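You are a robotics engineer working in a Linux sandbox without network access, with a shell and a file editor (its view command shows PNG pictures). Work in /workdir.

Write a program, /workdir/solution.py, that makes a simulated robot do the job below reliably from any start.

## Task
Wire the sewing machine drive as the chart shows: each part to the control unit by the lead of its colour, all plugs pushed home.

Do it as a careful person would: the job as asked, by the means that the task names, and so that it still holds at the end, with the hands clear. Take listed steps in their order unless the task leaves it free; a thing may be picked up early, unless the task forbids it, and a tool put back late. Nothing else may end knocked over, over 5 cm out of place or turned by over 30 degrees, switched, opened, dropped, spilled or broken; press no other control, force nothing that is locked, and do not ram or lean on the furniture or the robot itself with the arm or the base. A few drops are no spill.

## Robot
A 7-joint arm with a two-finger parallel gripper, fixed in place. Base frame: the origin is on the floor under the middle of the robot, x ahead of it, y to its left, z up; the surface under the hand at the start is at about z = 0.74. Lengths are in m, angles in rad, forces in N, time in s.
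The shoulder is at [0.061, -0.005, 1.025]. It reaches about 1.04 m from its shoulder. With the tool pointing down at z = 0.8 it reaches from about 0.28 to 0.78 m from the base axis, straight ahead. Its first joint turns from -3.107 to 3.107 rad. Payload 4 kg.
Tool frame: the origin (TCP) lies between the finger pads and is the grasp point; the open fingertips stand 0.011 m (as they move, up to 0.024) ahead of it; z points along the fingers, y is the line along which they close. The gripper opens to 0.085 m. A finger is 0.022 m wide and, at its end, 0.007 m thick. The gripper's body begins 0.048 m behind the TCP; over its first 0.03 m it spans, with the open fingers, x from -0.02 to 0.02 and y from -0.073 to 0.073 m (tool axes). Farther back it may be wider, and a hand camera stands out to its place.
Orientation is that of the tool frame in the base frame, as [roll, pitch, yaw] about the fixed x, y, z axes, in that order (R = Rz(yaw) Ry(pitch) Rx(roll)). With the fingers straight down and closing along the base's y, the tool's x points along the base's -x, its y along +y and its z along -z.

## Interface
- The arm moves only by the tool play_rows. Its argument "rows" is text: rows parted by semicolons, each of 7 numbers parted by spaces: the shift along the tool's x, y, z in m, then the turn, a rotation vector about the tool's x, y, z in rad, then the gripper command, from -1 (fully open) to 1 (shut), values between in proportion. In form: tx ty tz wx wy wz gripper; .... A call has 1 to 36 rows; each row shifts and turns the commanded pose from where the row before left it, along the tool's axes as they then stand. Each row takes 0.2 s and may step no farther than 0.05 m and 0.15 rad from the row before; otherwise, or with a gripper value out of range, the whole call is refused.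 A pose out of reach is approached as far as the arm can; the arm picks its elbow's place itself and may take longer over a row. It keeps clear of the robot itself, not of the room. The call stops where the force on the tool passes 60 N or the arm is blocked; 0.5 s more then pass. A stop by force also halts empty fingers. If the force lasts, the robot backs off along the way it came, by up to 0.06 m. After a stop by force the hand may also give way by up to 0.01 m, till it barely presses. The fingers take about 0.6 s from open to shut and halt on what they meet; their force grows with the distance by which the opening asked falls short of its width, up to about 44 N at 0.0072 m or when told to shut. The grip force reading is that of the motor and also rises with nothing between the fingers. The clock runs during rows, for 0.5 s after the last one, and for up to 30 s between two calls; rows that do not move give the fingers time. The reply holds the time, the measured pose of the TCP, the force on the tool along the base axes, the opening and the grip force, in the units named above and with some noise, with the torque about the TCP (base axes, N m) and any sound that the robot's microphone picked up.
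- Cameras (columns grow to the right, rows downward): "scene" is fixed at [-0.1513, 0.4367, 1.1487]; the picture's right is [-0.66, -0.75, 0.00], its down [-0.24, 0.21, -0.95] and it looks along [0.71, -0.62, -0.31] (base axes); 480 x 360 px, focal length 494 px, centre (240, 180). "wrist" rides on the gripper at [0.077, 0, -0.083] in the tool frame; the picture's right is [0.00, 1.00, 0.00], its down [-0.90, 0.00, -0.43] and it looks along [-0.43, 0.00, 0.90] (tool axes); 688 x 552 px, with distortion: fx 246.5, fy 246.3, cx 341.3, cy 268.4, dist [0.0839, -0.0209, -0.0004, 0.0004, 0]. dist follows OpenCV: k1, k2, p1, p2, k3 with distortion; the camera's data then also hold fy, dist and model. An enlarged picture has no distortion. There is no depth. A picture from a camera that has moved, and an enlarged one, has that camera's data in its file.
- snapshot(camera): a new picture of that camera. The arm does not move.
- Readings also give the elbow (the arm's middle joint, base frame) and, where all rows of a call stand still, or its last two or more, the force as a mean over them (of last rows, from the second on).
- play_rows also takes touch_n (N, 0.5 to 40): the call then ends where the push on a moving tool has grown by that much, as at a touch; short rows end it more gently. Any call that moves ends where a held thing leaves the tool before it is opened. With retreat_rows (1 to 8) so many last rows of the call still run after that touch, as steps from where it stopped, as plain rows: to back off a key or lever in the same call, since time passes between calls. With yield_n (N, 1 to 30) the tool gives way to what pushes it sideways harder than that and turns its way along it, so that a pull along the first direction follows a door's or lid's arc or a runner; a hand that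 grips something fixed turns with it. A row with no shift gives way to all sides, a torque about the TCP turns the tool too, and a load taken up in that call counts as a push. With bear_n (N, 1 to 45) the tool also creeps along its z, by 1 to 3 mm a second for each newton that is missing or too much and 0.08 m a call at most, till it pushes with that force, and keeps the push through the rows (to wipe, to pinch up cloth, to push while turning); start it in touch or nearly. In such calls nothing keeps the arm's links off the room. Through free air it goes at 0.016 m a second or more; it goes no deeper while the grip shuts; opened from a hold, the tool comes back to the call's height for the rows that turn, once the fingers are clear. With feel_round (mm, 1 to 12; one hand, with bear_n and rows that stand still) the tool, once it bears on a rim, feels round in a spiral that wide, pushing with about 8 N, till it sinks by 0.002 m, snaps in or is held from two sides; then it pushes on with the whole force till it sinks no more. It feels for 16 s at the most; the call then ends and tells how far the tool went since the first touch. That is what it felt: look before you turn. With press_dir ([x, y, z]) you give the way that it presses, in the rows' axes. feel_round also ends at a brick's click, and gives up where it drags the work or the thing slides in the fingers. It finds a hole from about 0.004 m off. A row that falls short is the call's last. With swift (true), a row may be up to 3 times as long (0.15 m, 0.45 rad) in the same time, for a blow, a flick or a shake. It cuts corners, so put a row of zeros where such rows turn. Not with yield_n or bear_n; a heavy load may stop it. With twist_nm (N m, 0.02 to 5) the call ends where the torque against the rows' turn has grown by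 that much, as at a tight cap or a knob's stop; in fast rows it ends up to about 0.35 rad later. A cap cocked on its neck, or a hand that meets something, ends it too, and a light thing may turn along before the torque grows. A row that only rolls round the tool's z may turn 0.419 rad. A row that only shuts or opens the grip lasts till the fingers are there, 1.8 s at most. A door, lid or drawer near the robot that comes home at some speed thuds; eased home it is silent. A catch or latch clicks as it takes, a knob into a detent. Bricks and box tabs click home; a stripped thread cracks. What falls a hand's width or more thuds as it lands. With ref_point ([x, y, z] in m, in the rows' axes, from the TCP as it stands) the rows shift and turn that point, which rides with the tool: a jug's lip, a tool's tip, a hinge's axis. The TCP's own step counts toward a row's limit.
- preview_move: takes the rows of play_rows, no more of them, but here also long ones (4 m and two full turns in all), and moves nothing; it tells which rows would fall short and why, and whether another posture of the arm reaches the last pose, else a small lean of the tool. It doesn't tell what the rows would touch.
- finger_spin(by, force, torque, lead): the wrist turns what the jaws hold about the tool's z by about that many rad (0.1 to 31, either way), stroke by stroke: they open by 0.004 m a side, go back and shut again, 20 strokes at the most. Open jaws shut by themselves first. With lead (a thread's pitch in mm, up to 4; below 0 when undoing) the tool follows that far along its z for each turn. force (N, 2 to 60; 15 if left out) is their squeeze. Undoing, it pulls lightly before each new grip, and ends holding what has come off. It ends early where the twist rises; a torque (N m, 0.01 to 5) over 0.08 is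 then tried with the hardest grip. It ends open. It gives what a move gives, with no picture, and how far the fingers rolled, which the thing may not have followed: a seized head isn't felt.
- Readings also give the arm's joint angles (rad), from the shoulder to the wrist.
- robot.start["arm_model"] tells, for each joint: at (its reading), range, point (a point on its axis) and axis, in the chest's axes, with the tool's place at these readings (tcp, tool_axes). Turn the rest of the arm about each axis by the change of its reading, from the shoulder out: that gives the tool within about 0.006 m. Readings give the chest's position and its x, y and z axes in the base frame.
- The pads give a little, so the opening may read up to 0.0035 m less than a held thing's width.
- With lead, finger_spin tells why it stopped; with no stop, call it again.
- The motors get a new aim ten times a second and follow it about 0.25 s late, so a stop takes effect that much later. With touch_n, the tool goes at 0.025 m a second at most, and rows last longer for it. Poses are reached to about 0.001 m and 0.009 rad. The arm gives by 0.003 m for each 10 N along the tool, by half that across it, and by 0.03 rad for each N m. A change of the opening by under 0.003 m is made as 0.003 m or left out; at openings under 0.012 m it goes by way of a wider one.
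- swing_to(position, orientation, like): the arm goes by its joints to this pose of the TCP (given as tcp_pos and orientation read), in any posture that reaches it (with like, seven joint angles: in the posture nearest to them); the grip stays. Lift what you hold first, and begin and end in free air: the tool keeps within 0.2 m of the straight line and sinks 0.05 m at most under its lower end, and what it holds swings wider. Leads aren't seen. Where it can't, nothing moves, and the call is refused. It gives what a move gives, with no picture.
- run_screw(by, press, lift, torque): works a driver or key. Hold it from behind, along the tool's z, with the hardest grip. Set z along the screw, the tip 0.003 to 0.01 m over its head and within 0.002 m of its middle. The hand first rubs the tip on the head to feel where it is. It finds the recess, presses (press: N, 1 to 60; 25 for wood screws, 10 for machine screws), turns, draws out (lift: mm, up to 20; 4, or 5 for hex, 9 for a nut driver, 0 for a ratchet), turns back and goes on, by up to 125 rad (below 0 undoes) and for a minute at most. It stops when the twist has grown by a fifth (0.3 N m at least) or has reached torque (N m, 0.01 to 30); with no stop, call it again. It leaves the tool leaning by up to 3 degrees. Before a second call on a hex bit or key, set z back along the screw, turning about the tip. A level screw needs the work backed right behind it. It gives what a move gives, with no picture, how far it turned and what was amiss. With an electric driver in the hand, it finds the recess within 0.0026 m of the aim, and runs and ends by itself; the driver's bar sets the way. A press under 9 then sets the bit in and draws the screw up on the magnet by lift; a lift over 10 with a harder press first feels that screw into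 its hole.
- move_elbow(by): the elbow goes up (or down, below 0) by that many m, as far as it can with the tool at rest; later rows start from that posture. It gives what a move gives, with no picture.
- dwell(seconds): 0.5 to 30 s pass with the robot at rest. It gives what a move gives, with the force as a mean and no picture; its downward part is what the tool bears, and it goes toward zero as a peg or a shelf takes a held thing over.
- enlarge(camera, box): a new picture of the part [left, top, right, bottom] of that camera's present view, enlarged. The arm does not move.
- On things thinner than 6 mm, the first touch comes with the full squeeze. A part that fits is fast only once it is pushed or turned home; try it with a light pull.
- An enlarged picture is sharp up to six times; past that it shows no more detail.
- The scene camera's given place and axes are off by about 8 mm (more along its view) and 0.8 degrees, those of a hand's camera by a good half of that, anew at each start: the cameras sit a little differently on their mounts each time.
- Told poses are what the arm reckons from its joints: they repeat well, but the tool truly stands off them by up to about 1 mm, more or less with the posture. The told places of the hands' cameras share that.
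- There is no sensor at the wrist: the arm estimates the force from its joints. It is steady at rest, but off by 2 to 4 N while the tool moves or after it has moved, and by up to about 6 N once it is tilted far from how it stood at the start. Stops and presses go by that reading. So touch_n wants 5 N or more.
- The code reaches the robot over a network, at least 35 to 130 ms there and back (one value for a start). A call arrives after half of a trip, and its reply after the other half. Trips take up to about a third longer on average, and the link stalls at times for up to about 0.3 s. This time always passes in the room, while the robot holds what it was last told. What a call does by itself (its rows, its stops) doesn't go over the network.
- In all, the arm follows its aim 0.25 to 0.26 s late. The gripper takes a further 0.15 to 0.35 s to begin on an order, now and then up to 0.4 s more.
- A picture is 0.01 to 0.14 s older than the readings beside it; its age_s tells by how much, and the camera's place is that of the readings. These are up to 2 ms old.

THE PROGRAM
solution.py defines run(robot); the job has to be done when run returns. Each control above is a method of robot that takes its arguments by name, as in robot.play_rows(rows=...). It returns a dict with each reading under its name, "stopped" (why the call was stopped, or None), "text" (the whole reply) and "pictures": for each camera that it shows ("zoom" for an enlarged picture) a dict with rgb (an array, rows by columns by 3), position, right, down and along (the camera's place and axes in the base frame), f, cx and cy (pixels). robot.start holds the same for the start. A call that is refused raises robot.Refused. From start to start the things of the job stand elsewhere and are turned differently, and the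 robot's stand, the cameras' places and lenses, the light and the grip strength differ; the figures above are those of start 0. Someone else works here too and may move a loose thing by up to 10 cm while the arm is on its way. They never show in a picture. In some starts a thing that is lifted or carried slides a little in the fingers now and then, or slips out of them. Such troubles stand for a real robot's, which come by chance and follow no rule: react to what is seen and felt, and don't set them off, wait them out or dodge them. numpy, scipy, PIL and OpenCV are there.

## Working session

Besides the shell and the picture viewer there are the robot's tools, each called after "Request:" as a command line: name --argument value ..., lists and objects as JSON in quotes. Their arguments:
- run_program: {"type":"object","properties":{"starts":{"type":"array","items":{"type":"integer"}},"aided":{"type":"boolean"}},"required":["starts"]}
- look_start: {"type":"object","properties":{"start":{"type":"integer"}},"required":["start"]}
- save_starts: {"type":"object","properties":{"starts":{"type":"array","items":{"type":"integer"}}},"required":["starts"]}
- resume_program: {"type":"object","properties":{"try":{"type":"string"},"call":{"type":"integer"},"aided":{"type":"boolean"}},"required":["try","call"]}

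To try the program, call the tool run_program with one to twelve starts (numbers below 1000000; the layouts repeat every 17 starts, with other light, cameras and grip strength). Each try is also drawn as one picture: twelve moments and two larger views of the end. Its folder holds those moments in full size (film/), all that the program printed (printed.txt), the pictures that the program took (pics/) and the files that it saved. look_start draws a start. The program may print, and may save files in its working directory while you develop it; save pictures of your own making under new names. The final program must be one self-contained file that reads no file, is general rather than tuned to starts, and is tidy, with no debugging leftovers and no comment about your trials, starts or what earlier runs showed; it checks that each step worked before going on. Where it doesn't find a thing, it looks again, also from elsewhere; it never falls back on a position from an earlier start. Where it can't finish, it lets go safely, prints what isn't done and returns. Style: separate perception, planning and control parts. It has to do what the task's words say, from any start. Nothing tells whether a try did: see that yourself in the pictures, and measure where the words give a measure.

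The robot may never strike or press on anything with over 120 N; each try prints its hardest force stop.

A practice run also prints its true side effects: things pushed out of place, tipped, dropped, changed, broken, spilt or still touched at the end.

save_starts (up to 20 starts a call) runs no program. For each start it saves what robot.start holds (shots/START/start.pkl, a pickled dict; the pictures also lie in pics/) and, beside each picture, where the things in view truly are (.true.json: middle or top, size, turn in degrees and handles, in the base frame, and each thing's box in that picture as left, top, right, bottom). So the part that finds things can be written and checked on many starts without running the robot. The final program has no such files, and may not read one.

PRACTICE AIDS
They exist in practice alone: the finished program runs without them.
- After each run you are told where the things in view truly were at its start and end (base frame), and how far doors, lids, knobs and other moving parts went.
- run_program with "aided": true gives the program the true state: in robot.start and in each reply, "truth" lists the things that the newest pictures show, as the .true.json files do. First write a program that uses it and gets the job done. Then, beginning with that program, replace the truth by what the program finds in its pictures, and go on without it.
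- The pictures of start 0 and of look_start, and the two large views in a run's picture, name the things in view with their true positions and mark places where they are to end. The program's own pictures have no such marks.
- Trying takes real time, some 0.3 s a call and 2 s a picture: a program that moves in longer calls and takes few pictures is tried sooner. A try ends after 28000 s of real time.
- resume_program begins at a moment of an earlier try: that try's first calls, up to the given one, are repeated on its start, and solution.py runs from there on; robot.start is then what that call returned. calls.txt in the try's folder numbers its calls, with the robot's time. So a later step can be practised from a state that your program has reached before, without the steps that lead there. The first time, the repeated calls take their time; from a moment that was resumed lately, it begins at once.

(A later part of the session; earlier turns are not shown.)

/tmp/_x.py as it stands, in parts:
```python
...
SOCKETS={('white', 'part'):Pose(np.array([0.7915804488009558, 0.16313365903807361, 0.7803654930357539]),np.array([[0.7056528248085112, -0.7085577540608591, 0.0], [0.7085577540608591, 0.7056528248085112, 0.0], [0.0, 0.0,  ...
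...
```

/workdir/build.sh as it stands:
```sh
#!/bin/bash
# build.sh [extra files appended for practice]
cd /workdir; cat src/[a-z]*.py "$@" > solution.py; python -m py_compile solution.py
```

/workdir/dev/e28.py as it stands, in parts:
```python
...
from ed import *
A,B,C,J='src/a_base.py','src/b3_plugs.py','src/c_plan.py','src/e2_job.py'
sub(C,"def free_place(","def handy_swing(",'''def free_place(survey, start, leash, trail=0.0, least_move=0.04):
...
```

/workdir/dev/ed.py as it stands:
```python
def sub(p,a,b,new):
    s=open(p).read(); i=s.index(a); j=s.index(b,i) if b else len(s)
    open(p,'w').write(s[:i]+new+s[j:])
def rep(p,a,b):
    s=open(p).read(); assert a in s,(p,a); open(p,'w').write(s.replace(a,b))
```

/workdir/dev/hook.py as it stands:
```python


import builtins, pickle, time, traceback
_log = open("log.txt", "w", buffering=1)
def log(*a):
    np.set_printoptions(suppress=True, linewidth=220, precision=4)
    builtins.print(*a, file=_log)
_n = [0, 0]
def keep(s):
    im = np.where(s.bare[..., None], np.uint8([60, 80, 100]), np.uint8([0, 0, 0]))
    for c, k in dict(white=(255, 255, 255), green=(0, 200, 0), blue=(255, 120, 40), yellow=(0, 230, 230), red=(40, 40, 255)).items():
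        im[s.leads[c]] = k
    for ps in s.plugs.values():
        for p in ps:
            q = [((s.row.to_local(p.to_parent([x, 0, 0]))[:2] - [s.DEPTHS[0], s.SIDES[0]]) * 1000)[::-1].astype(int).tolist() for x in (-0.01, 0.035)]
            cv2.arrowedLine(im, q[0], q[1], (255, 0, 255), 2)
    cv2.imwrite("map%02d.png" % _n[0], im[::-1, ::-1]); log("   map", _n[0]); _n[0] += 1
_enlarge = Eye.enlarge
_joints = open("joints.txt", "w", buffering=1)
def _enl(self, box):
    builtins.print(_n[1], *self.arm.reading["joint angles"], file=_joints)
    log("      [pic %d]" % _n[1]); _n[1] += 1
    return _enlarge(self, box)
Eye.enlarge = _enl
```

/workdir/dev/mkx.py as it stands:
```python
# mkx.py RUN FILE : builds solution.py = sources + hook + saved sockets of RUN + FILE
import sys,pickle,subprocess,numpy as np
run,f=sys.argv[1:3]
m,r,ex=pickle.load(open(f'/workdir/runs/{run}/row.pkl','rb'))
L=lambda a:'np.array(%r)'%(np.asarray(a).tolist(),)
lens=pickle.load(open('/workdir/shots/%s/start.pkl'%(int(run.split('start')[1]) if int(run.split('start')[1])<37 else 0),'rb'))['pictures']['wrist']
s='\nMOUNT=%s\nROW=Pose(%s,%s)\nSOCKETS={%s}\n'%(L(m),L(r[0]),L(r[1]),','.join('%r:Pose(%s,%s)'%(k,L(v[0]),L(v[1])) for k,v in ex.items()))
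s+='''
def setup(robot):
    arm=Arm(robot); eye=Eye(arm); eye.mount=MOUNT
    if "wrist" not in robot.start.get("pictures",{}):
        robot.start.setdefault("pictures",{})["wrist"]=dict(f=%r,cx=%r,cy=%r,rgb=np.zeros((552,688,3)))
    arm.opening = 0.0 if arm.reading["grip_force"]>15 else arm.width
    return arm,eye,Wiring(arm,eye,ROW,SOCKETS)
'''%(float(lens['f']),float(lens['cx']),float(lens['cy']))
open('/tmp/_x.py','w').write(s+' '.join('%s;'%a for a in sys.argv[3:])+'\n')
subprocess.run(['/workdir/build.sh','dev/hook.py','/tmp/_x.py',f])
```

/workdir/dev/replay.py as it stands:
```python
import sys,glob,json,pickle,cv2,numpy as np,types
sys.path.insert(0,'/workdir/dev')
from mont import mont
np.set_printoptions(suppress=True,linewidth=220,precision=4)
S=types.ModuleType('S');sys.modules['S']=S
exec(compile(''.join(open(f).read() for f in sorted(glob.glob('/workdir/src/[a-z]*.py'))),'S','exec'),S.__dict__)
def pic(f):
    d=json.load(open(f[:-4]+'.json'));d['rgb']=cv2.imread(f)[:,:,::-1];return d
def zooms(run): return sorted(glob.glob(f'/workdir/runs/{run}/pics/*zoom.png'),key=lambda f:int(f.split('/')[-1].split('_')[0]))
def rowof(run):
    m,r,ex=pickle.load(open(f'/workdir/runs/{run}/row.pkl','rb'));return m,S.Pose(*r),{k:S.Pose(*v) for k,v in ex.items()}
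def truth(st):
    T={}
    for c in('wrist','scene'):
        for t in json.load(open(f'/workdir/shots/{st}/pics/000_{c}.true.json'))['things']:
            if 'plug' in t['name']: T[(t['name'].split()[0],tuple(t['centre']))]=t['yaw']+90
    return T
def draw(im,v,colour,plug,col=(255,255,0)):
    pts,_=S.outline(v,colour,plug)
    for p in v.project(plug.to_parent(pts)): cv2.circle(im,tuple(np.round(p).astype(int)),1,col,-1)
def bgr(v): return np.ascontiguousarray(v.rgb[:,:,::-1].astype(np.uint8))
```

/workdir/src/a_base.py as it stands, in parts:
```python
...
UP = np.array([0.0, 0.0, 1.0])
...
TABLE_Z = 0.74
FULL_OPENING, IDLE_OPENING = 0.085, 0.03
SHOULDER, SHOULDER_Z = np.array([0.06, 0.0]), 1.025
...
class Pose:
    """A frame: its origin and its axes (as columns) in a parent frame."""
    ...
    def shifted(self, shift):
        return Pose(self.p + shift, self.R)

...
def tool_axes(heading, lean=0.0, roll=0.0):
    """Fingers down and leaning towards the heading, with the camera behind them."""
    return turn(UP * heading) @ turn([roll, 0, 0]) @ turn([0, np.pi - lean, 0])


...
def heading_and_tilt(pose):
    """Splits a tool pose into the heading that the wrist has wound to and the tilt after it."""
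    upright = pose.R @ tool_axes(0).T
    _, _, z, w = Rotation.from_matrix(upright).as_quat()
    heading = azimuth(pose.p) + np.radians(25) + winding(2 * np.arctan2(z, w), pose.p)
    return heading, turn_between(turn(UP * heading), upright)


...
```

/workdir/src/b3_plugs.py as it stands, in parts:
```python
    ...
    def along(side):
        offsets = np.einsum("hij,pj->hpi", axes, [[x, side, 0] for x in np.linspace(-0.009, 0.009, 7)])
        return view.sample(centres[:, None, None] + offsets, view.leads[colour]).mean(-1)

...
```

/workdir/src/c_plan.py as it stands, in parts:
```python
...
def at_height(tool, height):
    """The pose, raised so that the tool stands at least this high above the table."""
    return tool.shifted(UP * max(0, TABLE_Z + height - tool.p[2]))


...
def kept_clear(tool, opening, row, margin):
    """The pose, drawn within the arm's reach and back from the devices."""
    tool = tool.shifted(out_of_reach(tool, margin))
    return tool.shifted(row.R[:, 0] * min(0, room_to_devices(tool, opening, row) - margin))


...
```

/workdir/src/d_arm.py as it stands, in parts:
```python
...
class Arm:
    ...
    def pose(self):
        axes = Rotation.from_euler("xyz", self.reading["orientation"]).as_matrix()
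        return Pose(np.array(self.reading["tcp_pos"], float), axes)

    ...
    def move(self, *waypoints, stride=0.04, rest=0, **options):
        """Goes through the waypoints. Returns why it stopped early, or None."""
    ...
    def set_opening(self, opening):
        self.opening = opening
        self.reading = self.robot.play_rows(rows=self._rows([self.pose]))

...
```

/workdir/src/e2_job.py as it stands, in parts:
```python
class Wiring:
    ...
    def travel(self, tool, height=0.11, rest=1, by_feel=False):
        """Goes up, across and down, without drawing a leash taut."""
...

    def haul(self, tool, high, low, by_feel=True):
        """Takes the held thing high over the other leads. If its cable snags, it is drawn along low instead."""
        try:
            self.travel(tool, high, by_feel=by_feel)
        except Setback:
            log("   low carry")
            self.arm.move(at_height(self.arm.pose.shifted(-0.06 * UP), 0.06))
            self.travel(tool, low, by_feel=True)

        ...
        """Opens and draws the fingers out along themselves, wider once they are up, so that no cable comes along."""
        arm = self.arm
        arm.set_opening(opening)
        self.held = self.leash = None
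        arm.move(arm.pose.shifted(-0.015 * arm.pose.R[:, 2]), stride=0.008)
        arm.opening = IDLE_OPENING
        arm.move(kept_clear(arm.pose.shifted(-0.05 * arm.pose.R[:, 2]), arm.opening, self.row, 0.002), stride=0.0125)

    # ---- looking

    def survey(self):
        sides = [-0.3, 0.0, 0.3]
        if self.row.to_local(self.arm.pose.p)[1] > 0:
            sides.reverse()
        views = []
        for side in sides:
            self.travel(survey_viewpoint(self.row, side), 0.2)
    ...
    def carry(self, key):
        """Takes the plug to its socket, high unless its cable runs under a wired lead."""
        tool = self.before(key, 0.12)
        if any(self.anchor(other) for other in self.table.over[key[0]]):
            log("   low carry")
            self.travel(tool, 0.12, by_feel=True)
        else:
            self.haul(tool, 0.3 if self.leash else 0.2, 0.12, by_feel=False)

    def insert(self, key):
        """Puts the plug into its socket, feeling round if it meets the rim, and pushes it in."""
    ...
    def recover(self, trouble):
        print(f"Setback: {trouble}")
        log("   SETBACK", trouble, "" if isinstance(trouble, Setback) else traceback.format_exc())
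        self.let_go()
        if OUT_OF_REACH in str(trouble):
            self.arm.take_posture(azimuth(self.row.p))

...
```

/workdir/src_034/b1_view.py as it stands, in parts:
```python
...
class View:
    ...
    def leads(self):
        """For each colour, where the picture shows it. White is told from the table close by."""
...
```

```bash
cd /workdir; cp -r src src_038; cat > /tmp/e.py <<'EOF'
import sys; sys.path.insert(0,'dev')
from ed import *
p='src/e2_job.py'
sub(p,'    def haul(self','    # ---- looking','''    def haul(self, tool, high, low):
        """Takes the held thing high over the other leads. If its cable snags, it is drawn along low instead."""
        try:
            self.travel(tool, high, by_feel=True)
        except Setback:
            log("   low carry")
            self.arm.move(at_height(self.arm.pose.shifted(-0.06 * UP), 0.06))
            self.travel(tool, low, by_feel=True)

    def release(self, opening):
        """Opens and draws the fingers out along themselves, wider once they are up, so that no cable comes along."""
        arm = self.arm
        arm.set_opening(opening)
        self.held = self.leash = None
        arm.move(arm.pose.shifted(-0.015 * arm.pose.R[:, 2]), stride=0.008)
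        arm.opening = IDLE_OPENING
        drawn = kept_clear(arm.pose.shifted(-0.05 * arm.pose.R[:, 2]), arm.opening, self.row, 0.002)
        if arm.move(drawn, at_height(drawn, 0.14), stride=0.0125, rest=2, touch_n=10):
            self.unhook()

    def unhook(self):
        """Sheds a cable that is caught on a finger: gives way to its pull, opens wide and tries to rise again."""
        arm = self.arm
        for swing in (0, 0, 0, -1.1, 2.2, -1.1):
            log("   UNHOOK", arm.force)
            slack = arm.pose.p + 0.03 * arm.force / max(np.linalg.norm(arm.force), 3)
            tool = Pose(slack, tool_axes(heading_and_tilt(arm.pose)[0] + swing))
            arm.move(kept_clear(at_height(tool, 0.075), WIDE_OPENING, self.row, 0.005), rest=2, touch_n=10)
            arm.set_opening(WIDE_OPENING)
            if not arm.move(at_height(arm.pose, 0.22), rest=2, touch_n=10):
                break
        arm.set_opening(IDLE_OPENING)

''')
rep(p,'0.12, by_feel=False)','0.12)')
rep(p,'print(f"Setback: {trouble}")','print("Setback:", str(trouble).split(";")[0])')
rep('src/a_base.py','FULL_OPENING, IDLE_OPENING = 0.085, 0.03','FULL_OPENING, WIDE_OPENING, IDLE_OPENING = 0.085, 0.05, 0.03')
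EOF
python /tmp/e.py; cat dev/x3.py; sed -n 207,228p runs/035_start60/log.txt | cut -c1-200
```

```text
def run(robot):
    arm, eye, w = setup(robot)
    for key in SOCKETS:
        if key in FILLED:
            w.filled[key] = SOCKETS[key]; w.home[key] = 0.0005
    for _ in range(STEPS):
        try:
            w.step()
        except (Setback, ValueError, IndexError, robot.Refused) as setback:
            log("   SETBACK", setback, "" if isinstance(setback, Setback) else traceback.format_exc())
            w.let_go()
            if "out of reach" in str(setback):
                arm.take_posture(azimuth(w.row.p))
        if GOAL in w.filled: break
    w.survey()
   RESULT ('green', 'part') 0.1
      [pic 91]
      [pic 92]
      [pic 93]
survey t=704 y[(-175,13,-99),(-139,-3,-99)] r[(-163,-40,-91),(-108,-30,-75)] [-0.049, 0.805, -0.588, 0.922, -2.728, -1.513, 0.379]
   map 9
   order red yellow {'green': {'white'}, 'blue': {'green', 'red'}, 'yellow': {'blue', 'red'}, 'white': {'green'}}
STEP ('red', 'unit')
      [pic 94]
      [pic 95]
   measure red [0.78 0.78 0.78 0.78] [0.4787 0.3217 0.7438] [ 89.6  -0.7 -30.8]
   grasp cost 15 direct True open 23 tilt [ -0. -16.   0.] down [ 0. -1. -0.] [-0.1  0.8 -0.4]
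   width 13.3
   slide 0.04
     stop: stopped in row 15: the force on the tool passed its limit at 66 N (the ; ([0.169, 0.613, -0.663, 1.726, -2.513, -0.742, -0.749], [0.4994, 0.2936, 0.8934], [3.108, 0.253, -2.768], [9.4, 8.5,
   low carry
     stop: stopped in row 5: the force on the tool changed by as much as was aske ; ([0.077, 0.674, -0.719, 1.82, -2.412, -0.613, -0.562], [0.4933, 0.2834, 0.8573], [3.114, 0.272, -2.517], [3.5, 5.6, 
   SETBACK stopped in row 5: the force on the tool changed by as much as was asked; the commanded pose now lies on the row's line, as far along as the tool got 
   put down at [-131.  -82.    6.] -9 roll 0
     stop: stopped in row 6: the force on the tool changed by as much as was aske ; 
     stop: stopped in row 4: the force on the tool passed its limit at 75 N (the  ; ([0.059, 0.606, -0.735, 1.855, -2.4, -0.599, -0.62], [0.4934, 0.2787, 0.8816], [3.129, 0.319, -2.55], [10.6, 10.6, -
   SETBACK stopped in row 4: the force on the tool passed its limit at 75 N (the readings are from after the stop); the commanded pose is now the measured one 
```

```bash
cd /workdir; cat > dev/x7.py <<'EOF'
def run(robot):
    arm, eye, w = setup(robot)
    for key in SOCKETS:
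        if key[0] in ("blue", "white", "green"):
            w.filled[key] = SOCKETS[key]; w.home[key] = 0.0003
    w.run()
    print(sorted(w.home))
EOF
python dev/mkx.py 035_start60 dev/x7.py
```

```text
(no output)
```

Request:
resume_program --try "035_start60" --call 388

```text
start 60: the program ran to its end; ended at 1426 s after 419 calls; force stops 0; side effects: none; picture: runs/038_start60/film.png
truly, at the start (base frame, m): green lead middle [0.617, 0.043, 0.743]; green plug middle [0.544, 0.164, 0.746], turned 22.0 degrees; green plug middle [0.587, 0.181, 0.746], turned 22.0 degrees; blue lead middle [0.583, 0.16, 0.745]; blue plug middle [0.466, 0.234, 0.746], turned 51.0 degrees; blue plug middle [0.495, 0.27, 0.746], turned 51.0 degrees; yellow lead middle [0.333, 0.426, 0.744]; yellow plug middle [0.4, 0.301, 0.746], turned -144.0 degrees; yellow plug middle [0.435, 0.33, 0.746], turned -138.0 degrees; white lead middle [0.306, 0.52, 0.744]; white plug middle [0.421, 0.444, 0.746], turned -115.0 degrees; white plug middle [0.442, 0.482, 0.746], turned -114.0 degrees; red lead middle [0.65, 0.218, 0.743]; red plug middle [0.542, 0.306, 0.746], turned 41.0 degrees; red plug middle [0.577, 0.336, 0.746], turned 41.0 degrees
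truly, at the end (base frame, m): green lead middle [0.382, 0.467, 0.771]; green plug middle [0.287, 0.647, 0.782], turned -43.0 degrees; green plug middle [0.464, 0.47, 0.781], turned -45.0 degrees; blue lead middle [0.361, 0.412, 0.755]; blue plug middle [0.393, 0.542, 0.782], turned -45.0 degrees; blue plug middle [0.494, 0.441, 0.782], turned -45.0 degrees; yellow lead middle [0.487, 0.26, 0.763]; yellow plug middle [0.647, 0.287, 0.782], turned -45.0 degrees; yellow plug middle [0.524, 0.41, 0.782], turned -45.0 degrees; white lead middle [0.594, 0.257, 0.756]; white plug middle [0.551, 0.38, 0.781], turned 152.0 degrees; white plug middle [0.78, 0.151, 0.781], turned 134.0 degrees; red lead middle [0.573, 0.184, 0.766]; red plug middle [0.581, 0.35, 0.781], turned -45.0 degrees; red plug middle [0.717, 0.215, 0.782], turned 130.0 degrees
Setback: stopped in row 10: the force on the tool changed by as much as was asked
[('blue', 'part'), ('blue', 'unit'), ('green', 'part'), ('green', 'unit'), ('red', 'part'), ('red', 'unit'), ('white', 'part'), ('white', 'unit'), ('yellow', 'part'), ('yellow', 'unit')]
```

```bash
cd /workdir; grep  "stop:\|SETBACK\|STEP\|RESULT\|low carry\|put down\|UNHOOK" runs/038_start60/log.txt | cut -c1-250 | sed -E 's/: the force on the tool changed by as much as was aske//' | head -70
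```

```text
STEP ('red', 'unit')
     stop: stopped in row 5 ; ([0.517, 0.674, -0.38, 1.501, -2.552, -1.03, -1.674], [0.5076, 0.3049, 0.8938], [-3.138, 0.269, 2.599], [4.4, 5.2, -8.5], 0.0129)
   low carry
     stop: stopped in row 10: the force on the tool changed by as much as was ask ; ([0.199, 0.649, -0.637, 1.808, -2.36, -0.656, -0.956], [0.4937, 0.2875, 0.8593], [3.124, 0.274, -2.815], [0.7, 6.9, -2.9], 0.0129)
   SETBACK stopped in row 10d; the commanded pose now lies on the row's line, as far along as the tool got 
   put down at [-130.  -83.    6.] -26 roll 0
     stop: stopped in row 6 ; 
     stop: stopped in row 5 ; ([0.209, 0.639, -0.585, 1.902, -2.299, -0.571, -1.035], [0.48, 0.2685, 0.8388], [3.131, 0.274, -2.826], [5.6, 5.3, -1.6], 0.0303)
   UNHOOK [ 5.6  5.3 -1.6]
STEP ('red', 'unit')
     stop: stopped in row 8 ; 
   RESULT ('red', 'unit') 0.4
STEP ('red', 'part')
   put down at [-153. -170.    6.] 27 roll 0
     stop: stopped in row 3 ; ([0.182, 0.986, -0.773, 1.395, -2.403, -1.058, -0.461], [0.5288, 0.3028, 0.8007], [-3.138, 0.003, -2.508], [3.9, 4.2, -3.8], 0.0031)
   low carry
     stop: stopped in row 2 ; ([0.15, 0.998, -0.798, 1.403, -2.384, -1.052, -0.36], [0.5331, 0.2955, 0.7977], [3.136, 0.007, -2.41], [4.3, 7.7, -4.2], 0.0031)
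STEP ('red', 'part')
   put down at [-157. -208.    6.] 41 roll 0
STEP ('red', 'part')
   put down at [-174. -165.    6.] 103 roll 0
STEP ('red', 'part')
     stop: stopped in row 4 ; 
   RESULT ('red', 'part') 0.2
STEP ('yellow', 'unit')
   low carry
     stop: stopped in row 7 ; 
   RESULT ('yellow', 'unit') 0.3
STEP ('yellow', 'part')
   low carry
   RESULT ('yellow', 'part') 0.4
   RESULT ('white', 'part') 1.2
   RESULT ('red', 'part') 0.1
   RESULT ('yellow', 'part') 0.5
   RESULT ('red', 'unit') 1.0
   RESULT ('white', 'unit') 1.2
   RESULT ('yellow', 'unit') 0.2
   RESULT ('blue', 'unit') 0.2
   RESULT ('green', 'unit') 0.5
   RESULT ('blue', 'part') 0.1
   RESULT ('green', 'part') 0.4
```

```bash
cd /workdir; awk '/RESULT \(.yellow., .part.\)/{f=1} f' runs/038_start60/log.txt | cut -c1-220 | head -60
```

```text
   RESULT ('yellow', 'part') 0.4
      [pic 56]
   gap 0 0.95 [-0.9  1.  -0.2] roll -2
       push -0.0:9 0.1:16 0.1:25 0.1:32 0.1:35 0.1:36 -0.1:37 / -0.2 [-0.597, 1.316, -1.016, 1.525, -1.986, -0.187, 0.098]
     behind 0.0085 [-0.5  0.  -0.8] [-1. -1. -1.] 
      [pic 57]
   gap 0 0.97 [-1.3  0.2  0.1] roll -5
       push 0.1:9 0.2:17 0.3:24 0.4:26 0.4:27 0.6:29 1.0:32 1.1:30 / -1.3 [-0.527, 1.325, -1.169, 1.391, -1.934, -0.59, 0.054]
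     behind 0.0082 [ 0.5 -0.5 -1.9] [-2.  1.  0.] 
      [pic 58]
   gap 0 0.95 [-1.1 -0.   0. ] roll -8
       push 0.3:8 0.4:16 0.4:24 0.8:28 1.2:30 1.5:30 / -1.3 [-0.367, 1.176, -0.997, 1.454, -1.684, -0.634, -0.257]
     behind 0.0082 [ 1.1 -1.  -1.5] [-3. -2. -2.] 
      [pic 59]
   gap 0 0.94 [-1.2 -0.2  0.2] roll -13
   RESULT ('white', 'part') 1.2
      [pic 60]
   gap 0 0.61 [-0.1  0.1  0.1] roll 4
   RESULT ('red', 'part') 0.1
      [pic 61]
   gap 0 0.59 [-0.5 -0.   0.5] roll -0
   RESULT ('yellow', 'part') 0.5
      [pic 62]
   gap 0 0.63 [-1.4  0.1  0.1] roll -3
       push 0.1:8 0.6:19 0.4:26 0.4:34 0.5:40 0.5:47 0.6:50 / -0.1 [-0.267, 1.347, -1.145, 2.11, -0.532, -0.86, -1.625]
     behind 0.0082 [ 0.4  0.3 -1.3] [-1. -0.  1.] 
      [pic 63]
   gap 0 0.62 [-1.   0.2 -0.1] roll -0
   RESULT ('red', 'unit') 1.0
      [pic 64]
   gap 0 0.95 [-1.3  0.9  0.3] roll -4
       push 0.0:8 0.1:17 0.1:26 0.1:34 0.2:40 0.1:44 0.1:48 0.2:51 / 0.1 [-0.143, 1.299, -1.086, 2.15, -0.49, -0.927, -1.796]
     behind 0.0085 [ 0.1 -0.1 -0.9] [-2. -1.  0.] 
      [pic 65]
   gap 0 0.95 [-1.2 -0.2  0.2] roll -7
   RESULT ('white', 'unit') 1.2
      [pic 66]
   gap 0 0.57 [-0.2  0.1  0.3] roll -0
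   RESULT ('yellow', 'unit') 0.2
      [pic 67]
   gap 0 0.62 [-0.2  0.1  0.1] roll -9
   RESULT ('blue', 'unit') 0.2
      [pic 68]
   gap 0 0.76 [-0.8  0.1  0.1] roll -0
     behind 0.016 [ 0.1 -0.1  1.1] [0. 1. 1.] 
      [pic 69]
   gap 0 0.77 [-1.   0.2  0. ] roll 0
       push 0.1:9 0.2:16 0.2:23 0.2:28 0.7:34 0.9:41 1.0:45 1.1:47 1.1:48 / -0.6 [0.361, 0.976, -0.826, 2.026, -0.948, -0.73, -1.984]
     behind 0.0082 [ 0.3 -0.1 -0.3] [-4.  1.  1.] 
      [pic 70]
   gap 0 0.72 [-0.5  0.2  0.2] roll -0
   RESULT ('green', 'unit') 0.5
      [pic 71]
   gap 0 0.60 [-0.1  0.  -0. ] roll -8
   RESULT ('blue', 'part') 0.1
      [pic 72]
   gap 0 0.61 [-0.4 -0.8  0.1] roll 1
   RESULT ('green', 'part') 0.4
      [pic 73]
      [pic 74]
```

View /workdir/runs/038_start60/film.png

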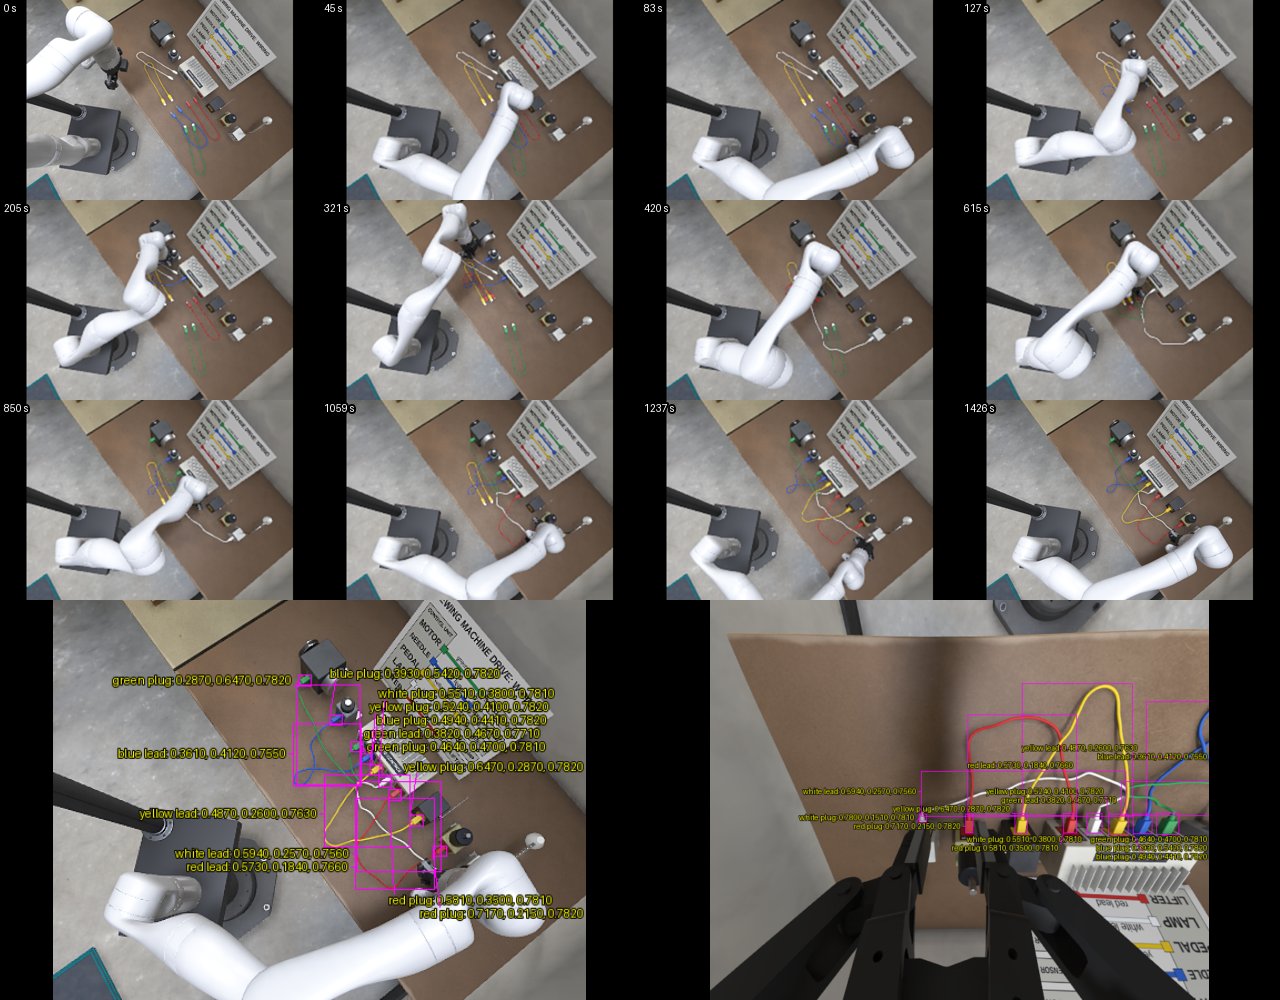

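```bash
cd /workdir; cat dev/pp.py; python dev/pp.py 038_start60:59,65,63,60,67,66
```

```text
from replay import *
# pp.py RUN:idx,idx RUN:idx ... -> dev/m1.png
fs=[];names=[]
for a in sys.argv[1:]:
    run,ii=a.split(':');Z=zooms(run)
    for i in ii.split(','):
        fs.append(Z[int(i)]);names.append(run.split('start')[1]+':'+i)
mont(fs,4,'dev/m1.png',0.55,names)
```

View /workdir/dev/m1.png

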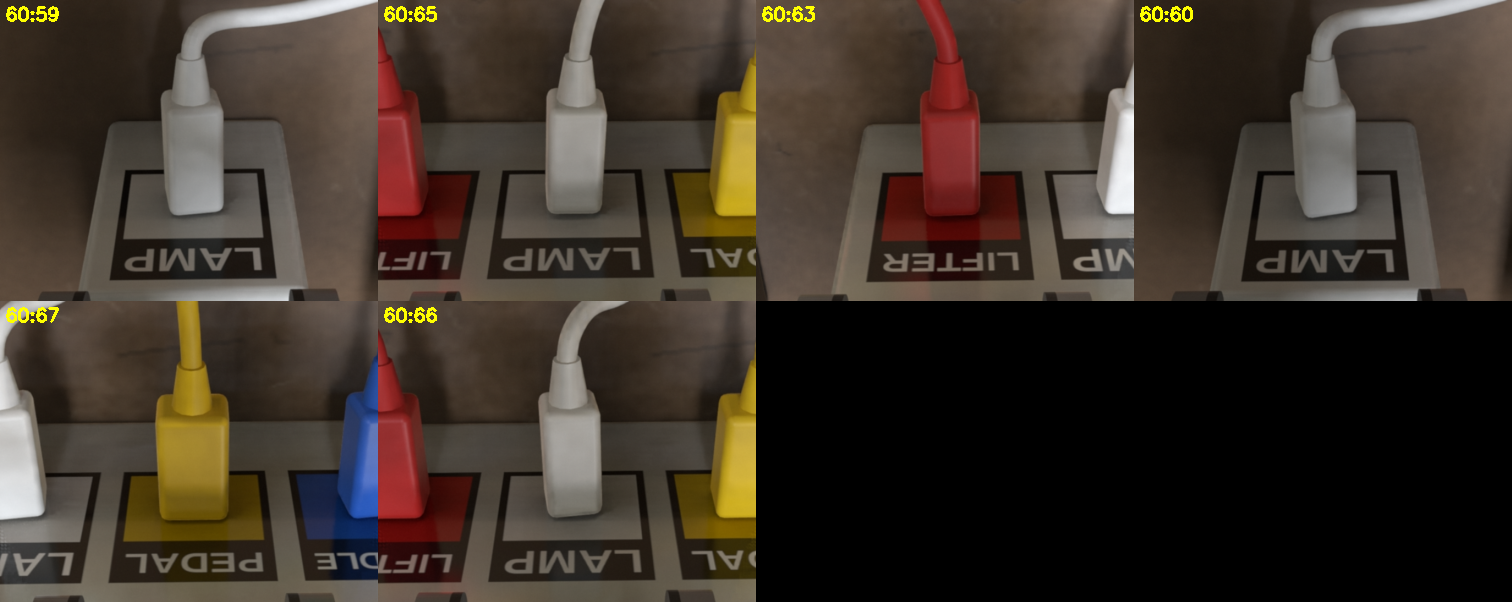

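```bash
cd /workdir; ./build.sh dev/hook.py
```

```text
(no output)
```

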